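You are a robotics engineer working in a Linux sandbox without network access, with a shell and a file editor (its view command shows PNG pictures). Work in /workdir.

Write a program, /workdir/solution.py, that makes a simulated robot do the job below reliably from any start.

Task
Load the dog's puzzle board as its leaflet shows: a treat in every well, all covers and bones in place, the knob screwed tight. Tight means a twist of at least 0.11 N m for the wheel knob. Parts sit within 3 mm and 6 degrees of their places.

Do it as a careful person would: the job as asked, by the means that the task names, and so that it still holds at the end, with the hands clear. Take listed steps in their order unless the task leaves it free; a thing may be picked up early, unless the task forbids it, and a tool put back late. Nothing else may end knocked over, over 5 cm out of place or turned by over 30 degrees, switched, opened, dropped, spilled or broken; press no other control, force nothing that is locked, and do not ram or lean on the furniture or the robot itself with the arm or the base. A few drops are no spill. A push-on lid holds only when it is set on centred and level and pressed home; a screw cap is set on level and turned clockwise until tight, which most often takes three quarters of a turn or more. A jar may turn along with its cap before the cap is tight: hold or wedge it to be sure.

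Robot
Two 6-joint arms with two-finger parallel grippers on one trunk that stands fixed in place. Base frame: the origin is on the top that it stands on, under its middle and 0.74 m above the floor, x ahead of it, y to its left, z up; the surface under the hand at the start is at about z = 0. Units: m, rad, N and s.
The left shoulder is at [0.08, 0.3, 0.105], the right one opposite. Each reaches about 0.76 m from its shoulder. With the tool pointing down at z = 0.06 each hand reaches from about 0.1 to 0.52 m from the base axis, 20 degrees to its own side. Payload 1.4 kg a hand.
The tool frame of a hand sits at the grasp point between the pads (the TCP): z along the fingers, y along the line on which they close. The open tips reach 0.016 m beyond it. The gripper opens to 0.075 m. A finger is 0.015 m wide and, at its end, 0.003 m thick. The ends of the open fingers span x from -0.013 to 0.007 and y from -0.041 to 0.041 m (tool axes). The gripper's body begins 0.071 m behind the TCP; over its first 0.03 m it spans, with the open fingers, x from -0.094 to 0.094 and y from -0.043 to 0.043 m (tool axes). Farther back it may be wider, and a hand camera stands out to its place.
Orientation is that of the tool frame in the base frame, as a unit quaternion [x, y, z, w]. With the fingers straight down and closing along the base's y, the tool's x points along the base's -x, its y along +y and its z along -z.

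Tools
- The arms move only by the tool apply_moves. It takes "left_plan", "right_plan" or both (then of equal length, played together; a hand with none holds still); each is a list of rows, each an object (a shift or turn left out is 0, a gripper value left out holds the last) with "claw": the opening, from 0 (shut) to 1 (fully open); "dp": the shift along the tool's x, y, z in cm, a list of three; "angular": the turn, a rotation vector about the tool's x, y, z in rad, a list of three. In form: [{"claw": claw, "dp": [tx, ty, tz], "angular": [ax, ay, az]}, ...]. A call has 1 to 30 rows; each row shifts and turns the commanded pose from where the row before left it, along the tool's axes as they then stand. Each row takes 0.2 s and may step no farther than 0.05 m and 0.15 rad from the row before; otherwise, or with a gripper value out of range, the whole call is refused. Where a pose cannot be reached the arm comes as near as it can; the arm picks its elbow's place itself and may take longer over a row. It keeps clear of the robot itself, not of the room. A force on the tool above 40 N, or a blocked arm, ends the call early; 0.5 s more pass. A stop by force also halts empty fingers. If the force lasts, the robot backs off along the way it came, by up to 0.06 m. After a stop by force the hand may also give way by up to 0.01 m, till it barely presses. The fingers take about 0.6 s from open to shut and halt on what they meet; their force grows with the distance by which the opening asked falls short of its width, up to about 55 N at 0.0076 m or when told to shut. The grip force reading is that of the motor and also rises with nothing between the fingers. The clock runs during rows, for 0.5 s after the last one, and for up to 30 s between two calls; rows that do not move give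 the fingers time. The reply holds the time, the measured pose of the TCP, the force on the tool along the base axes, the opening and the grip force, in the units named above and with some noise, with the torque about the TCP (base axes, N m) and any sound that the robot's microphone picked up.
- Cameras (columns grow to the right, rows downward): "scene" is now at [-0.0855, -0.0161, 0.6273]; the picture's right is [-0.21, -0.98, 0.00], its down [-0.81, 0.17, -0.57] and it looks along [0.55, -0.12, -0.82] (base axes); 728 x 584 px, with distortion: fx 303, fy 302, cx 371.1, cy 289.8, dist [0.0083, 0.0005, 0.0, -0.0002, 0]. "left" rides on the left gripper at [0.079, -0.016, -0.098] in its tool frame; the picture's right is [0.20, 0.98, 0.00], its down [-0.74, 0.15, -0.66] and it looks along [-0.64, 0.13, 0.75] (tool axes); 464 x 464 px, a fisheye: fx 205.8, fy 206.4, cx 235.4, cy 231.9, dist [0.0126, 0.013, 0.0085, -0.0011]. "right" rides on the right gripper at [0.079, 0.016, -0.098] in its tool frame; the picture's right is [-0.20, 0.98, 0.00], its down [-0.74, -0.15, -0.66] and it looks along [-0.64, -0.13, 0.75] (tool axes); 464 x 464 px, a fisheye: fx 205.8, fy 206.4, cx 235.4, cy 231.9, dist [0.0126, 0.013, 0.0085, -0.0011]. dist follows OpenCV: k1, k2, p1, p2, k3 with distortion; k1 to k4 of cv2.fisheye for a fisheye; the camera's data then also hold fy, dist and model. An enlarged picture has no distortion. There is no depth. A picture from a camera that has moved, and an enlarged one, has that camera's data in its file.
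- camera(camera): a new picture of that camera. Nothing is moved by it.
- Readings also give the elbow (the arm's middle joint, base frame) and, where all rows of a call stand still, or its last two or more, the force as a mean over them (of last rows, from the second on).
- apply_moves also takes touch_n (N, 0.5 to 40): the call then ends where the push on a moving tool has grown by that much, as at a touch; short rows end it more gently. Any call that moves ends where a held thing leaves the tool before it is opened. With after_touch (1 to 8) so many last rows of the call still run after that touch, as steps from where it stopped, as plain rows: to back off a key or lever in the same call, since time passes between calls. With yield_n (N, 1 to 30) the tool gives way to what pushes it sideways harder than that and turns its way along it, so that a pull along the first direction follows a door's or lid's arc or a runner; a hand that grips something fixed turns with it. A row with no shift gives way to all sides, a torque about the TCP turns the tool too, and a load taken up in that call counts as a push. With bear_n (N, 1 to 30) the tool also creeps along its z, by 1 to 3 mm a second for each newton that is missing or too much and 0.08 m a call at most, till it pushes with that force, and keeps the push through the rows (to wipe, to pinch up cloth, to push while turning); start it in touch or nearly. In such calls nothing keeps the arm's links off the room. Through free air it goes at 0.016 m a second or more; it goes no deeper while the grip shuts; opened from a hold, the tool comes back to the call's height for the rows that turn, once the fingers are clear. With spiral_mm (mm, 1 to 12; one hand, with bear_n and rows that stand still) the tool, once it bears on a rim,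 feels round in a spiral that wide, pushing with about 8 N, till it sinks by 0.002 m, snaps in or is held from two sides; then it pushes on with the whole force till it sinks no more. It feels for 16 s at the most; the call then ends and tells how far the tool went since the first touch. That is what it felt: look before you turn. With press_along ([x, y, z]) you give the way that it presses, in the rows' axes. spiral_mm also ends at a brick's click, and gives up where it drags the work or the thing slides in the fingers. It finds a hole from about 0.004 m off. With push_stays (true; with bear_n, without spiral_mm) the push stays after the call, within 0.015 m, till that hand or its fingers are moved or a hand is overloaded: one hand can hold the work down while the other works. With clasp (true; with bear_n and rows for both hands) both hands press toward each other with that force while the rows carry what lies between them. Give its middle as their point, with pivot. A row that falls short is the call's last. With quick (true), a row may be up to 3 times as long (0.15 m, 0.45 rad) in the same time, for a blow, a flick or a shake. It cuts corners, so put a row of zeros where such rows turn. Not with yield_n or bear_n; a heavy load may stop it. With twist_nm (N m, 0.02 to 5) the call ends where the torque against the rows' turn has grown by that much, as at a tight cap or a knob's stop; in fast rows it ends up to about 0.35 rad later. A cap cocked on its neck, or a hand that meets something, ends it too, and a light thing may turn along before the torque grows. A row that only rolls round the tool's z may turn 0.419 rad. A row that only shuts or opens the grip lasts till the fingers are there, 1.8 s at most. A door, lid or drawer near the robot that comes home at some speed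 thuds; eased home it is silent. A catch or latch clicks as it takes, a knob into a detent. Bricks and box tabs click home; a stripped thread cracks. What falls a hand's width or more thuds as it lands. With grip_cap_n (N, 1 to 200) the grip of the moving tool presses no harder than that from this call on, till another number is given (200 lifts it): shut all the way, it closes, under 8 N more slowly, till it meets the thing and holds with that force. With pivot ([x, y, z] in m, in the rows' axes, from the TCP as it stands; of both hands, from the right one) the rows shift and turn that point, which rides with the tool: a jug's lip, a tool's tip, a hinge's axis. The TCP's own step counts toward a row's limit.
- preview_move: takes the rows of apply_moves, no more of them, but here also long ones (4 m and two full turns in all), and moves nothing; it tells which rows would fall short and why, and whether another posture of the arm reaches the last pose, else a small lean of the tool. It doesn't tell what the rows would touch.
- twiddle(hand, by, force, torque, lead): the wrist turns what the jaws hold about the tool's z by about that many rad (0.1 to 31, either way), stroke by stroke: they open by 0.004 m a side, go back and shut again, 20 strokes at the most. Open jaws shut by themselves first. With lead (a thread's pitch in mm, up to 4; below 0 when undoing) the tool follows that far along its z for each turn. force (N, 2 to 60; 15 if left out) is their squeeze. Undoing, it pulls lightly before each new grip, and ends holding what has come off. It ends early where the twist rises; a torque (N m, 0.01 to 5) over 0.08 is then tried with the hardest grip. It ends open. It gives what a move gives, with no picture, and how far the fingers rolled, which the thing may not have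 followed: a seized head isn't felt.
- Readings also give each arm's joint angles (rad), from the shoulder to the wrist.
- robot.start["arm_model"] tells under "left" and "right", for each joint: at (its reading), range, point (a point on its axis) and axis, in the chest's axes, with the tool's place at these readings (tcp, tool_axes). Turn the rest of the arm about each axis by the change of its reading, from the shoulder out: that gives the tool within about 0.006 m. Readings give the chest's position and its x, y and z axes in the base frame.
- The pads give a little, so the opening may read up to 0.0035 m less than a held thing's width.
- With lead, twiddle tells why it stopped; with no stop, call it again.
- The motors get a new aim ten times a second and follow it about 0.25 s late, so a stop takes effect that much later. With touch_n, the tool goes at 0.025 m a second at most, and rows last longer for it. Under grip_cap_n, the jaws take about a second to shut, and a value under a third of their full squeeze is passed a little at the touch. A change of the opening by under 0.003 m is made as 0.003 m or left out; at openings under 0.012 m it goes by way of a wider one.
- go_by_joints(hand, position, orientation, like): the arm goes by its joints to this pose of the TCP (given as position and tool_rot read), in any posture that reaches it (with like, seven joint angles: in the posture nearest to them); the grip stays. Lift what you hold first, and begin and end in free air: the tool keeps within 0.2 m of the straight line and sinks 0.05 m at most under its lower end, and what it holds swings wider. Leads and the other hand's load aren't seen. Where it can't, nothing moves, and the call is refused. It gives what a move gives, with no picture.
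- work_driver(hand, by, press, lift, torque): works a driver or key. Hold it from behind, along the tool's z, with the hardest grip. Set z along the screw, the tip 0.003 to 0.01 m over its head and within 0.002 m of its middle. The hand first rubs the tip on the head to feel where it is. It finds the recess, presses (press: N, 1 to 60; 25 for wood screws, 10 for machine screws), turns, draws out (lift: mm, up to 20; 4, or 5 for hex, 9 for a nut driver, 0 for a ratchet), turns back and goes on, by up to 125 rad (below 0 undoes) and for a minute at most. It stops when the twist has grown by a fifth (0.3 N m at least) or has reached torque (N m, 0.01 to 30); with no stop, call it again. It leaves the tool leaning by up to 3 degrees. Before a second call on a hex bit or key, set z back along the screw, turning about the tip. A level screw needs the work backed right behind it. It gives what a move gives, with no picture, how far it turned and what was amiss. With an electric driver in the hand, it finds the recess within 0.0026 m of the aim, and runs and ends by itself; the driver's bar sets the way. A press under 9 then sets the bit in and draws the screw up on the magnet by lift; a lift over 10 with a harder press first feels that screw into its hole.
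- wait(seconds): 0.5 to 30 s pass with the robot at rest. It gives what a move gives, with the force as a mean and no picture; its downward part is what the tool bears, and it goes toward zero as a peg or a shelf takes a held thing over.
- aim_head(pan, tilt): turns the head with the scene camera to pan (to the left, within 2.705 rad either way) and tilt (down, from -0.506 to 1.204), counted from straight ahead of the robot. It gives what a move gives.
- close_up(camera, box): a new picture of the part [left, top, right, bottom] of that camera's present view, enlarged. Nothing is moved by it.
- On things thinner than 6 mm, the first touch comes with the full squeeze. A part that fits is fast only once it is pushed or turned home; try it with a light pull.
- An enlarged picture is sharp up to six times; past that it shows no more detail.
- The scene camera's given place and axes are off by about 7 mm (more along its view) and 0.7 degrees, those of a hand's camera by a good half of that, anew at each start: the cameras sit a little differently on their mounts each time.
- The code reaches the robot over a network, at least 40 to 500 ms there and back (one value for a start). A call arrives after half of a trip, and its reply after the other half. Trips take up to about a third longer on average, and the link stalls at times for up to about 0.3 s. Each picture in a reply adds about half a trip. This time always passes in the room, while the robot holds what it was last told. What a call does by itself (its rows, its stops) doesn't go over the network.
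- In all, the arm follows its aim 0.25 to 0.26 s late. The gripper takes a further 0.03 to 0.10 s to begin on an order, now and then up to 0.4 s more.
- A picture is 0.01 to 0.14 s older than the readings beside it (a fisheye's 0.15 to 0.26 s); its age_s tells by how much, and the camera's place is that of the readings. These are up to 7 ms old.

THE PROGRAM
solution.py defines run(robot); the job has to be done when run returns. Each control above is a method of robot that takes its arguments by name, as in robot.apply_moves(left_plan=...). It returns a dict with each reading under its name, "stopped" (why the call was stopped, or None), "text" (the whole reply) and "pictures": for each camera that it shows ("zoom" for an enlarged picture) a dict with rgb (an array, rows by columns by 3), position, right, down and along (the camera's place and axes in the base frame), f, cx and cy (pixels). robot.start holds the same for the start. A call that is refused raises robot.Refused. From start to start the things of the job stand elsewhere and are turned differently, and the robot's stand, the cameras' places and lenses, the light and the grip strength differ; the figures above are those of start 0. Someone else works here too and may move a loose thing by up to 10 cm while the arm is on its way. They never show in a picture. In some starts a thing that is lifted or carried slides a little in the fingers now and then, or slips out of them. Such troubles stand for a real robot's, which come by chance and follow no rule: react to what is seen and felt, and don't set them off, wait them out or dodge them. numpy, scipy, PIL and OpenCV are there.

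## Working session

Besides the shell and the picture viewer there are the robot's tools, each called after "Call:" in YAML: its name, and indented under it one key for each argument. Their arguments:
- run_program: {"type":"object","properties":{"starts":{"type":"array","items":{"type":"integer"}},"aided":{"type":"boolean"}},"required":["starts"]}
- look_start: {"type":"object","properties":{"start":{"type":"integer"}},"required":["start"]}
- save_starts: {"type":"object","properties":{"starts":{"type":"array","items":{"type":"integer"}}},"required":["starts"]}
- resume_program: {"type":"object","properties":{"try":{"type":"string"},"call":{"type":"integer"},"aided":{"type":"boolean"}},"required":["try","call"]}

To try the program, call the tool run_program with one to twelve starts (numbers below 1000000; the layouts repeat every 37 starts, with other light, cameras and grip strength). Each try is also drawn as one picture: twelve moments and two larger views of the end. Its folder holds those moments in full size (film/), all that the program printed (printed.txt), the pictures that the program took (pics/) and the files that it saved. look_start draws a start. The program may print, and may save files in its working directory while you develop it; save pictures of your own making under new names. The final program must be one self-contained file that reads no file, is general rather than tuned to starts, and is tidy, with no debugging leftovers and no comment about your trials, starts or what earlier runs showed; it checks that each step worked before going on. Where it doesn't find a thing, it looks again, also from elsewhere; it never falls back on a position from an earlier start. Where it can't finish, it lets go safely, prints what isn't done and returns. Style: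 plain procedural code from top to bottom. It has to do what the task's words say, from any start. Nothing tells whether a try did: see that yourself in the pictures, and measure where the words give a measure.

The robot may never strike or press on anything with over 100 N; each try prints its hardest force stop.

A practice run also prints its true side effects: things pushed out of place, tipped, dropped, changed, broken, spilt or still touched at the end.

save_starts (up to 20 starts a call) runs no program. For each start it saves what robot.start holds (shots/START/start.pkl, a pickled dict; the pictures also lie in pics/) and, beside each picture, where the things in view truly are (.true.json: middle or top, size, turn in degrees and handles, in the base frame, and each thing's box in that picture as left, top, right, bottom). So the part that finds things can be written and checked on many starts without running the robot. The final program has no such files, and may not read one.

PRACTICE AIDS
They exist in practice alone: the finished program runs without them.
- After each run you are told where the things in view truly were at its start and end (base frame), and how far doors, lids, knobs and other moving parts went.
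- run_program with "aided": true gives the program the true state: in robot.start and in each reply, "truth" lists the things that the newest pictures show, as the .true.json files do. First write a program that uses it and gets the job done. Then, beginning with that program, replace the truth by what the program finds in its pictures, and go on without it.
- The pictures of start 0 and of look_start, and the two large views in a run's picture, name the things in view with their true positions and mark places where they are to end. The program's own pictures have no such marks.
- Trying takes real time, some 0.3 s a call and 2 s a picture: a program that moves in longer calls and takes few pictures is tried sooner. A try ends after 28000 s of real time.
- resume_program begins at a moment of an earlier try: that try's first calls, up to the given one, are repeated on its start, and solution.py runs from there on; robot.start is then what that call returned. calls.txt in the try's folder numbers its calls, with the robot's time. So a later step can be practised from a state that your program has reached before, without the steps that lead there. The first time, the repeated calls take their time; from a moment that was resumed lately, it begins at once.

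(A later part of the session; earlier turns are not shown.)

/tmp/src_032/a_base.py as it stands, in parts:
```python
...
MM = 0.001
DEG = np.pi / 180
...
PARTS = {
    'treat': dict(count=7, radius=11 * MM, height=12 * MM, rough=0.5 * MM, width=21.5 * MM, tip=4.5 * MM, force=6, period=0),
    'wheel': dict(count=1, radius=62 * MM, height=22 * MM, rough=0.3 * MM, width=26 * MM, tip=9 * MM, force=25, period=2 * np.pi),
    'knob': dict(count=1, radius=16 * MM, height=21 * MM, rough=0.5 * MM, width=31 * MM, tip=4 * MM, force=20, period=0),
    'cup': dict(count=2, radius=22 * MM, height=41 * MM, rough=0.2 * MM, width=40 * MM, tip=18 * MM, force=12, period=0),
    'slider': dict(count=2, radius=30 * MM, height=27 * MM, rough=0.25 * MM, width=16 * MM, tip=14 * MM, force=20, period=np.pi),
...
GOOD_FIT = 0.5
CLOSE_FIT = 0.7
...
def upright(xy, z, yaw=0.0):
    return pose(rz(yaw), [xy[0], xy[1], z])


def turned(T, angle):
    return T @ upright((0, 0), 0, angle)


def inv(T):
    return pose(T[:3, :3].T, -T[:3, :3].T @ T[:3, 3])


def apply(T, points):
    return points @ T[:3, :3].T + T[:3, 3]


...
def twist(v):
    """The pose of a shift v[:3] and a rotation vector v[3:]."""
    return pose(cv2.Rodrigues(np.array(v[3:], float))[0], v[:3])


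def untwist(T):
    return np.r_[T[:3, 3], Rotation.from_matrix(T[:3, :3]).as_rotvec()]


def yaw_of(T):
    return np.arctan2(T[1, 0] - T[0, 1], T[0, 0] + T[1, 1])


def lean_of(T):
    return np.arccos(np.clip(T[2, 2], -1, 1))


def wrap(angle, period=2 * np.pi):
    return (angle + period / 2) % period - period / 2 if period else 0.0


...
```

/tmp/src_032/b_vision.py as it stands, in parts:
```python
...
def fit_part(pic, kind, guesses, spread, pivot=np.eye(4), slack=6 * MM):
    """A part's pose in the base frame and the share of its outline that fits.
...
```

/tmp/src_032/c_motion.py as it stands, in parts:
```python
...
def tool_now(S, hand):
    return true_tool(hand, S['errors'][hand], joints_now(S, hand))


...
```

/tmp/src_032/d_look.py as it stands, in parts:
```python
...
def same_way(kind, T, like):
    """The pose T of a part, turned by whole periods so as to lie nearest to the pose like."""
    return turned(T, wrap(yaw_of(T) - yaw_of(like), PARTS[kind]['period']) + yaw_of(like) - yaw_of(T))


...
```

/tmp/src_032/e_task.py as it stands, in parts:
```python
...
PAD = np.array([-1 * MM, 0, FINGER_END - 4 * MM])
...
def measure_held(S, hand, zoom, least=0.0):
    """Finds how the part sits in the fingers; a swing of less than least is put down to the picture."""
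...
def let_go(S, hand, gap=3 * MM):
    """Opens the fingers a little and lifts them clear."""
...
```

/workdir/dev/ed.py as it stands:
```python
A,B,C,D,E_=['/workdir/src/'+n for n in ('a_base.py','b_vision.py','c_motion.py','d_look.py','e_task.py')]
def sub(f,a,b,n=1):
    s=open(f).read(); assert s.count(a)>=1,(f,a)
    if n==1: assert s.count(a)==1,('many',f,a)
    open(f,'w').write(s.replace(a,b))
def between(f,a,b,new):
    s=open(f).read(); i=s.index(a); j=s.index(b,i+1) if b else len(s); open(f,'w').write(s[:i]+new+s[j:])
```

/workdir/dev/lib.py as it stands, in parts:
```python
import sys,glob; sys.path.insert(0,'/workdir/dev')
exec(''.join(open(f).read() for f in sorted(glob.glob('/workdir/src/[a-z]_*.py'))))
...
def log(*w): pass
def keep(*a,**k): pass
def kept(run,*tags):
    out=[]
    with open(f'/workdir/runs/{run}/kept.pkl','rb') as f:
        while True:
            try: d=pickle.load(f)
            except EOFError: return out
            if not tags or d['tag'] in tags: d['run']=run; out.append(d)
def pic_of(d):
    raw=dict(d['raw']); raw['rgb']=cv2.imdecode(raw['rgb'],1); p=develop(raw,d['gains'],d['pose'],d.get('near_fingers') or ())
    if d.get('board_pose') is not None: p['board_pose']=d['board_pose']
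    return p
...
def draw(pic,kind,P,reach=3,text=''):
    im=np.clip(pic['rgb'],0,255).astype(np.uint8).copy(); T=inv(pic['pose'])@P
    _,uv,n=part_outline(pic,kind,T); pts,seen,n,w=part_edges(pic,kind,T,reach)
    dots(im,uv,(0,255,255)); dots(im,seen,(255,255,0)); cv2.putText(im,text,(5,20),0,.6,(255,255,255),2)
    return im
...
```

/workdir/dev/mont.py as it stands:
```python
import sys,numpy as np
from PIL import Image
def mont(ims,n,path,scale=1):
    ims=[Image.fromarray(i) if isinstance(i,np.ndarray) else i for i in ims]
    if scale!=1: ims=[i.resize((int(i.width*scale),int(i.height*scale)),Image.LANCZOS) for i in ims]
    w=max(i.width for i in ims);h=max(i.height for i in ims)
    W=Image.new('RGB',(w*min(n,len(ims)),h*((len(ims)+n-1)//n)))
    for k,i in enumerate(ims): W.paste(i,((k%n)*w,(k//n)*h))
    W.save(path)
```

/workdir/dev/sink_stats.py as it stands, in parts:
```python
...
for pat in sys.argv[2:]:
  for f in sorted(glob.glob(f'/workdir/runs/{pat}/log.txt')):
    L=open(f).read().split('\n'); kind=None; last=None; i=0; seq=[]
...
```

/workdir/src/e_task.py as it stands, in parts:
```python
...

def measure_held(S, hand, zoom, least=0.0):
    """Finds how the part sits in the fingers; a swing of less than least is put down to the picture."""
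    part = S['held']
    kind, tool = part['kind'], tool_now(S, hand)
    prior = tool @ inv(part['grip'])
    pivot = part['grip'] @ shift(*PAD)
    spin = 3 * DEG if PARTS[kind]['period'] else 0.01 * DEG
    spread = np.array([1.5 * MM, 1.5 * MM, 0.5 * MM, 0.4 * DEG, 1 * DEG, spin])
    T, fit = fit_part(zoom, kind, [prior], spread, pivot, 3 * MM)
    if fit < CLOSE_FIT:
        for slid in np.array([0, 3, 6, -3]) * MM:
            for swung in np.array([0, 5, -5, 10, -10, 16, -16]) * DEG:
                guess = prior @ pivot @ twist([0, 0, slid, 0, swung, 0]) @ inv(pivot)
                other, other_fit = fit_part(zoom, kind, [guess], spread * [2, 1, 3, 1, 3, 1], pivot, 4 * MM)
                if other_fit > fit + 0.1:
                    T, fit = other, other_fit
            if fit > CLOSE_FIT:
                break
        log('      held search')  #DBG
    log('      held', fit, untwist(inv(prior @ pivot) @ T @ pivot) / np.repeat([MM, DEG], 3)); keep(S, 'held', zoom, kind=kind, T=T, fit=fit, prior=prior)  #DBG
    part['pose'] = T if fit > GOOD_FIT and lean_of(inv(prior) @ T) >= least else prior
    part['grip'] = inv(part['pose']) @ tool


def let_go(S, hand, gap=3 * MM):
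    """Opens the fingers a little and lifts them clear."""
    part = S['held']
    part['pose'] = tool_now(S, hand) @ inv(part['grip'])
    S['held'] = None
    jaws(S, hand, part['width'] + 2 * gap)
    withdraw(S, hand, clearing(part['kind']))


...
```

View /workdir/pics/show.png

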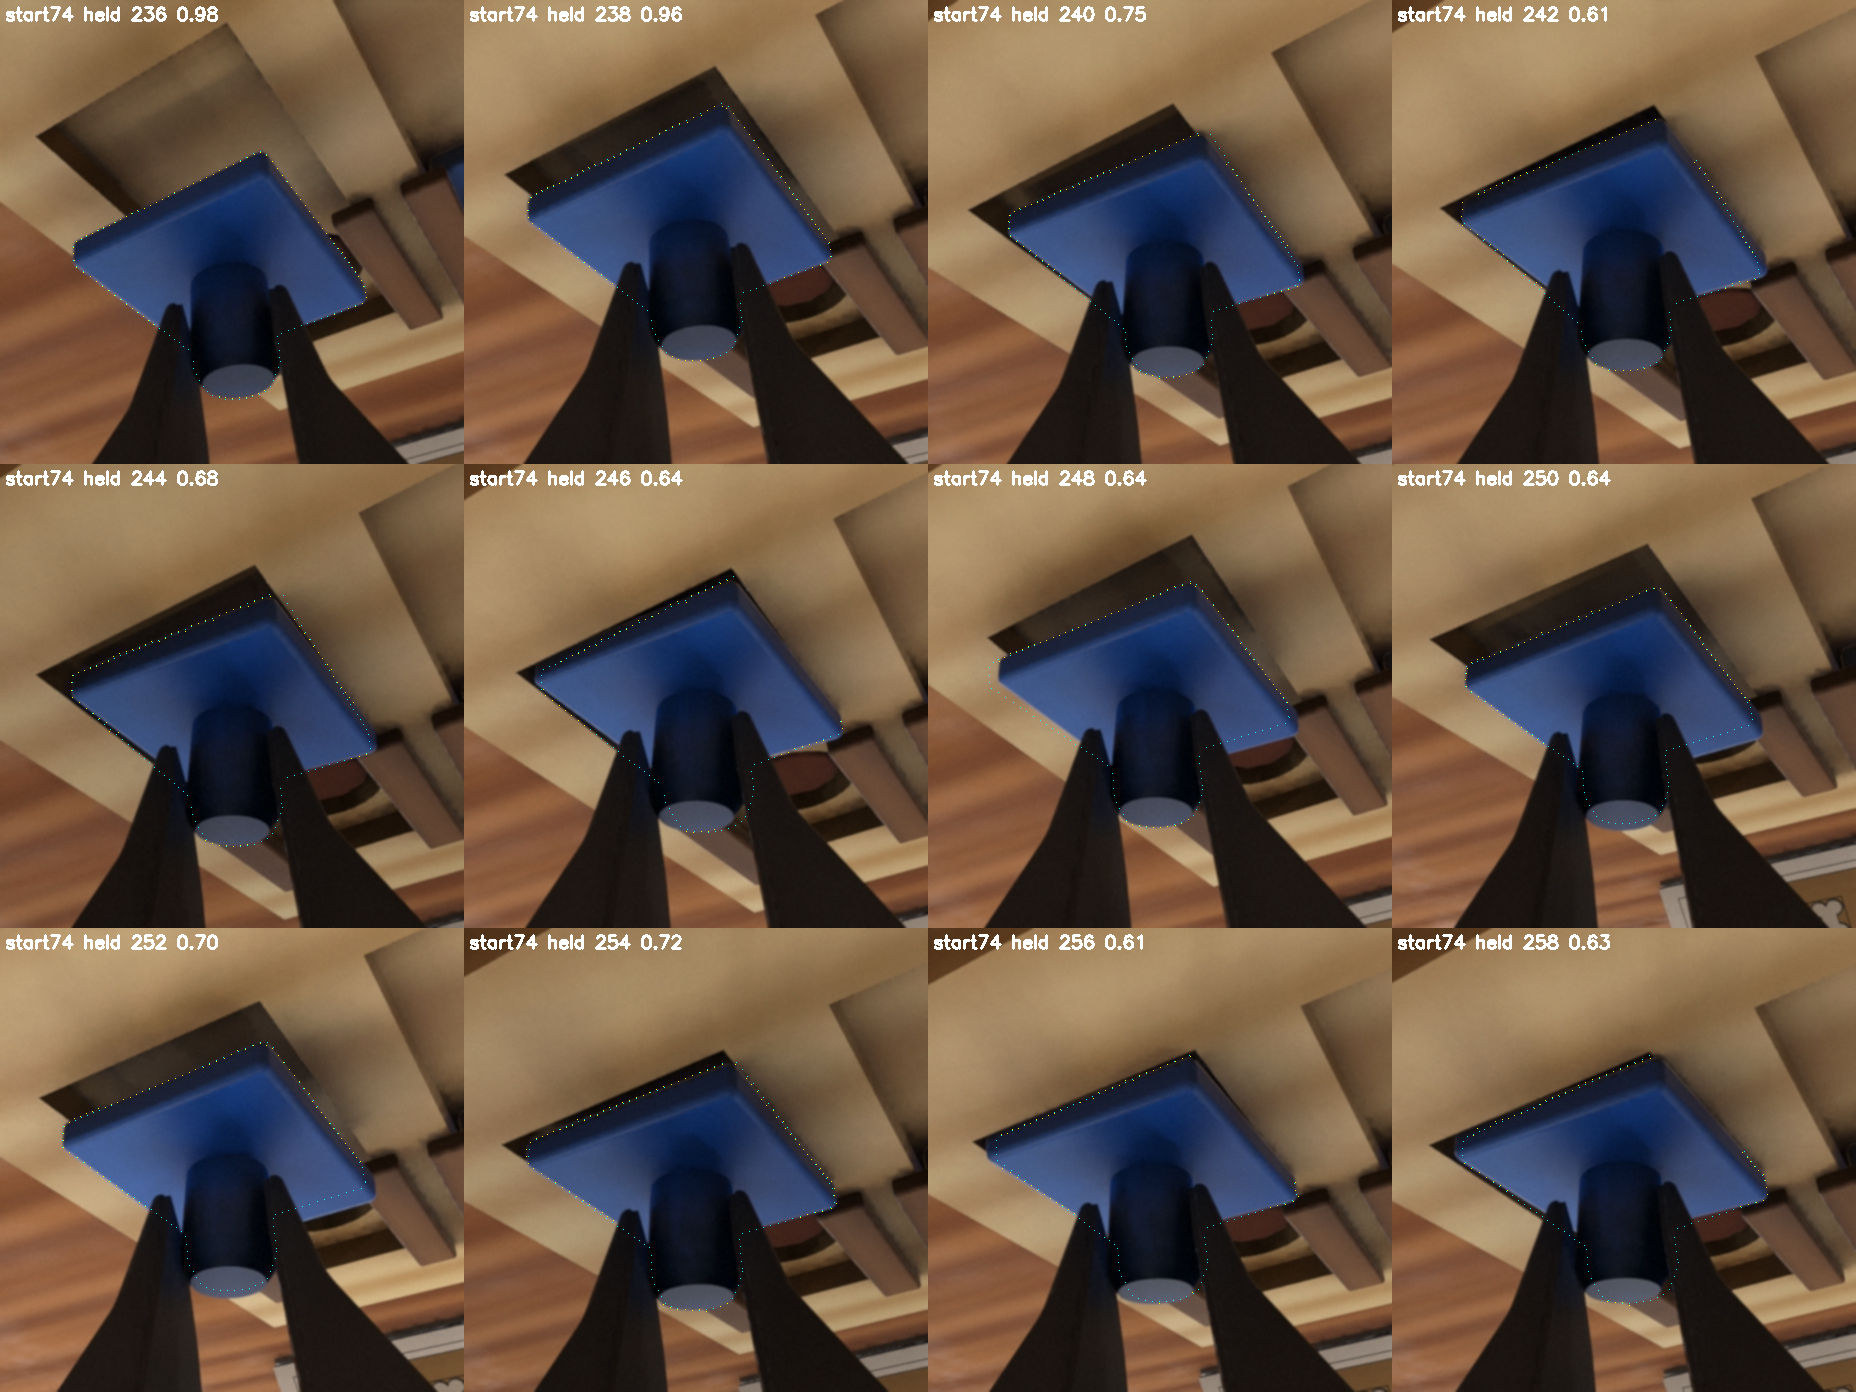

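```bash
cd /workdir && python - <<'EOF'
import sys; sys.path.insert(0,'dev')
from ed import *
between(E_,"def measure_held(S, hand, zoom, least=0.0):","def let_go(",'''def measure_held(S, hand, zoom, least=0.0):
    """Finds how the part sits in the fingers, where it may slide, swing between them and spin about its own axis.

    A swing of less than least is put down to the picture."""
    part = S['held']
    kind, tool, grip = part['kind'], tool_now(S, hand), part['grip']
    prior = tool @ inv(grip)
    pivot = upright(apply(grip, PAD), apply(grip, PAD)[2], np.arctan2(-grip[0, 1], grip[1, 1]))
    spread = np.array([1.5 * MM, 1.5 * MM, 0.5 * MM, 0.4 * DEG, 1 * DEG, 3 * DEG if PARTS[kind]['period'] else 0.01 * DEG])
    spins = np.array([0, 2.5, -2.5, 5, -5, 8, -8] if kind == 'slider' else [0]) * DEG
    T, fit = fit_part(zoom, kind, [turned(prior, spin) for spin in spins], spread, pivot, 3 * MM)
    if fit < CLOSE_FIT:
        for slid in np.array([0, 3, 6, -3]) * MM:
            for swung in np.array([0, 5, -5, 10, -10, 16, -16]) * DEG:
                guess = prior @ pivot @ twist([0, 0, -slid, 0, swung, 0]) @ inv(pivot)
                other = fit_part(zoom, kind, [turned(guess, spin) for spin in spins], spread * [2, 1, 3, 1, 3, 1], pivot, 4 * MM)
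                if other[1] > fit + 0.1:
                    T, fit = other
            if fit > CLOSE_FIT:
                break
        log('      held search')  #DBG
    log('      held', fit, untwist(inv(prior @ pivot) @ T @ pivot) / np.repeat([MM, DEG], 3)); keep(S, 'held', zoom, kind=kind, T=T, fit=fit, prior=prior)  #DBG
    if fit <= GOOD_FIT:
        T = prior
    elif lean_of(inv(prior) @ T) < least:
        T = turned(prior, yaw_of(inv(prior) @ T))
    part['pose'] = T
    part['grip'] = inv(T) @ tool


''')
EOF
cd dev; cat > held_eval.py <<'EOF'
from lib import *
import lib,glob
kind=sys.argv[1]
for pat in sys.argv[2:]:
  for r in sorted(glob.glob(f'/workdir/runs/{pat}')):
    r=r.split('/')[-1]; rows=[]
    for d in kept(r,'held'):
        if d['kind']!=kind: continue
        p=pic_of(d)
        S=dict(held=dict(kind=kind,grip=inv(d['prior'])@d['tool'],pose=d['prior'])); lib.tool_now=lambda S,h: d['tool']
        got={}; lib.keep=lambda S,tag,pic,**m: got.update(m)
        measure_held(S,d['hand'],p)
        m=untwist(inv(d['T'])@got['T'])/np.repeat([MM,DEG],3); rows.append(np.r_[d['fit'],got['fit'],m])
        if abs(got['fit']-d['fit'])>0.08 or abs(m).max()>1.5: print('   ',d['n'],round(d['fit'],2),round(got['fit'],2),m,'z',round((inv(d['board_pose'])@got['T'])[2,3]/MM,1),'yaw',round(wrap(yaw_of(inv(d['board_pose'])@got['T']),np.pi)/DEG,1))
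    rows=np.array(rows); print(r,len(rows),rows[:,:2].mean(0),np.sqrt((rows[:,2:]**2).mean(0)),flush=True)
EOF
python held_eval.py slider "032*"
```

```text
032_start43 10 [0.91 0.92] [0.   0.02 0.04 0.07 0.04 0.02]
    229 0.89 0.77 [-0.15  3.2   2.84  2.   -0.06 -0.13] z -2.3 yaw -0.1
    240 0.75 0.75 [ 0.23  2.05  0.38  4.35 -0.37  0.14] z -0.5 yaw -2.2
    244 0.68 0.67 [ 0.02  1.78 -0.07  5.53 -0.31 -0.64] z -1.7 yaw -2.6
    246 0.64 0.58 [-0.49  1.82  0.4   0.49 -0.42 -4.82] z -2.0 yaw -3.7
    248 0.64 0.68 [-1.62 -4.57 -3.53 -0.51  0.53 -0.14] z 2.7 yaw -1.1
    254 0.72 0.83 [-0.02 -0.23 -0.11 -0.12 -0.52  0.85] z -1.2 yaw 1.6
    256 0.61 0.7 [-0.17  0.17 -0.12  0.64 -0.87  1.35] z -2.6 yaw 2.5
    271 0.82 0.68 [-0.    0.4   1.19  4.58  0.04 -0.02] z -6.8 yaw -0.0
032_start74 19 [0.78 0.78] [0.5  1.52 1.11 2.   0.42 1.25]
    231 0.81 0.7 [-0.31  6.23 -4.45  0.02  0.02  0.  ] z -8.3 yaw -0.2
032_start75 6 [0.94 0.91] [0.13 2.55 1.82 0.07 0.02 0.04]
032_start77 9 [0.94 0.95] [0.01 0.02 0.02 0.03 0.02 0.02]
    249 0.59 0.84 [-0.13  5.03  3.32 -0.72  0.14  0.11] z -2.3 yaw 0.0
032_start79 7 [0.87 0.92] [0.09 1.9  1.27 0.27 0.07 0.08]
032_start82 8 [0.94 0.93] [0.   0.02 0.04 0.15 0.04 0.03]
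    266 0.74 0.72 [ 0.02 -0.02  1.04  6.14 -0.05 -0.01] z -3.9 yaw 0.2
032_start83 13 [0.86 0.85] [0.01 0.02 0.29 1.71 0.03 0.03]
    256 0.76 0.78 [ 0.06  0.78  0.46  6.49 -0.21  1.15] z -3.0 yaw 0.8
    273 0.81 0.73 [-0.03  0.97  3.68 -3.97 -0.03  0.07] z -1.2 yaw 0.1
032_start84 10 [0.94 0.93] [0.02 0.39 1.17 2.41 0.07 0.36]
032_start87 14 [0.97 0.97] [0.   0.01 0.03 0.06 0.02 0.01]
032_start89 9 [0.97 0.96] [0.03 0.05 0.07 0.02 0.06 0.05]
032_start91 7 [0.94 0.93] [0.02 0.03 0.06 0.07 0.03 0.04]
    235 0.78 0.87 [-0.   -0.04 -0.07  0.   -0.13  0.06] z 12.6 yaw -0.0
032_start92 9 [0.91 0.92] [0.02 0.02 0.03 0.05 0.05 0.03]
```

```bash
cd /workdir/dev; cat > /tmp/t.py <<'EOF'
import sys; sys.path.insert(0,'/workdir/dev')
from lib import *
K=[d for d in kept(sys.argv[1],'held') if d['kind']=='slider' and int(sys.argv[2])<=d['n']<=int(sys.argv[3])]
g0=inv(K[0]['T'])@K[0]['tool']; ims=[]
rng=np.random.default_rng(0)
for d in K:
    p=pic_of(d); prior=d['tool']@inv(g0)
    pivot = upright(apply(g0, PAD), apply(g0, PAD)[2], np.arctan2(-g0[0, 1], g0[1, 1]))
    best=max((fit_part(p,'slider',[prior@pivot@twist(rng.normal(size=6)*np.array([1,1,1,3*DEG/MM,4*DEG/MM,4*DEG/MM])*MM)@inv(pivot)],np.array([3*MM]*3+[5*DEG]*3),pivot,4*MM) for _ in range(60)),key=lambda f:f[1])
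    print(d['n'],round(d['fit'],2),round(best[1],2),untwist(inv(prior@pivot)@best[0]@pivot)/np.repeat([MM,DEG],3),'board',untwist(inv(d['board_pose'])@same_way('slider',best[0],d['board_pose']))/np.repeat([MM,DEG],3),'open',round(d['opening']/MM,1))
    ims.append(draw(p,'slider',best[0],3,f"{d['n']} {best[1]:.2f}"))
ims=[cv2.resize(i,(464,464)) for i in ims][:12]
while len(ims)%4: ims.append(ims[0]*0)
cv2.imwrite('/workdir/pics/show.png',np.vstack([np.hstack(ims[k:k+4]) for k in range(0,len(ims),4)])[...,::-1])
EOF
python /tmp/t.py 032_start74 236 260;  python /tmp/t.py 032_start83 256 275
```

```text
236 0.98 0.98 [-0.07 -0.01  0.06  0.18  0.1   0.07] board [125.14 -23.56  20.87   0.45   0.19  -0.22] open 16.0
238 0.96 0.97 [ 0.24  0.05 -0.28  0.07 -0.05 -0.38] board [126.1  -26.72   2.27   0.27  -0.18  -0.24] open 16.0
240 0.75 0.97 [-0.26  0.31  0.5   3.94  1.48  0.32] board [123.65 -24.93  -0.6    0.71   4.01  -0.05] open 16.2
242 0.61 0.91 [-0.3   0.27  0.59  4.47  1.42  0.53] board [124.28 -29.14  -1.02   0.66   4.83   1.5 ] open 16.2
244 0.68 0.83 [-0.59  0.85  1.2   4.27  2.76 -0.83] board [124.42 -25.34  -1.34  -0.26   5.42   0.08] open 16.3
246 0.64 0.89 [-0.41  0.48  0.86  4.8   1.97  0.64] board [124.54 -29.58  -1.72   0.17   5.66   1.63] open 16.3
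248 0.64 0.97 [0.15 0.42 0.48 5.49 1.92 0.86] board [125.2  -30.33   6.05   0.05   6.02   1.75] open 16.3
250 0.64 0.96 [0.4  0.41 0.43 4.9  2.1  0.92] board [125.43 -23.23   2.93   5.47   2.4    3.17] open 16.2
252 0.7 0.93 [-0.    0.47  0.72  4.78  2.02  0.63] board [124.55 -28.     5.42   4.31   2.33   2.53] open 16.2
254 0.72 0.93 [0.05 0.24 0.44 4.06 5.84 0.57] board [124.26 -28.02  -1.09   1.08   3.31   2.35] open 16.0
256 0.61 0.89 [-0.68  0.33  0.9   4.2   6.53 -0.08] board [124.73 -30.55  -0.92   0.77   3.4    1.96] open 16.2
258 0.63 0.87 [-0.59  0.3   1.27  4.73  6.74  1.08] board [122.68 -29.9   -0.98   0.74   4.43   3.16] open 16.2
260 0.58 0.87 [-0.51  0.08  0.86  4.87  5.34  2.36] board [123.92 -29.62  -1.51   2.06   4.09   4.35] open 16.2
256 0.86 1.0 [-0.27 -1.18  0.63  4.32  0.47  0.4 ] board [122.13 -28.01  -1.21   0.09   5.99   0.14] open 16.2
258 0.79 0.96 [-0.18 -1.08  0.79  5.01  0.9   0.39] board [124.57 -24.87  -1.96  -0.14   6.73   0.25] open 16.5
260 0.74 1.0 [-0.25 -1.14  0.95  5.25 -0.03  0.69] board [123.   -28.5   -1.73   0.19   6.97   0.35] open 16.5
262 0.77 1.0 [-0.06 -0.98  0.62  4.4  -0.01  0.75] board [121.86 -26.98   5.62   0.26   6.31   0.43] open 16.5
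264 0.79 0.96 [ 0.07 -1.25  0.19  5.19  0.29  0.82] board [125.75 -26.92   4.13  -0.5    5.56   0.3 ] open 16.5
266 0.74 0.79 [-0.39 -1.02  2.25  2.48 -1.03  0.92] board [126.22 -26.49  -4.73   0.58   2.17   0.47] open 15.8
```

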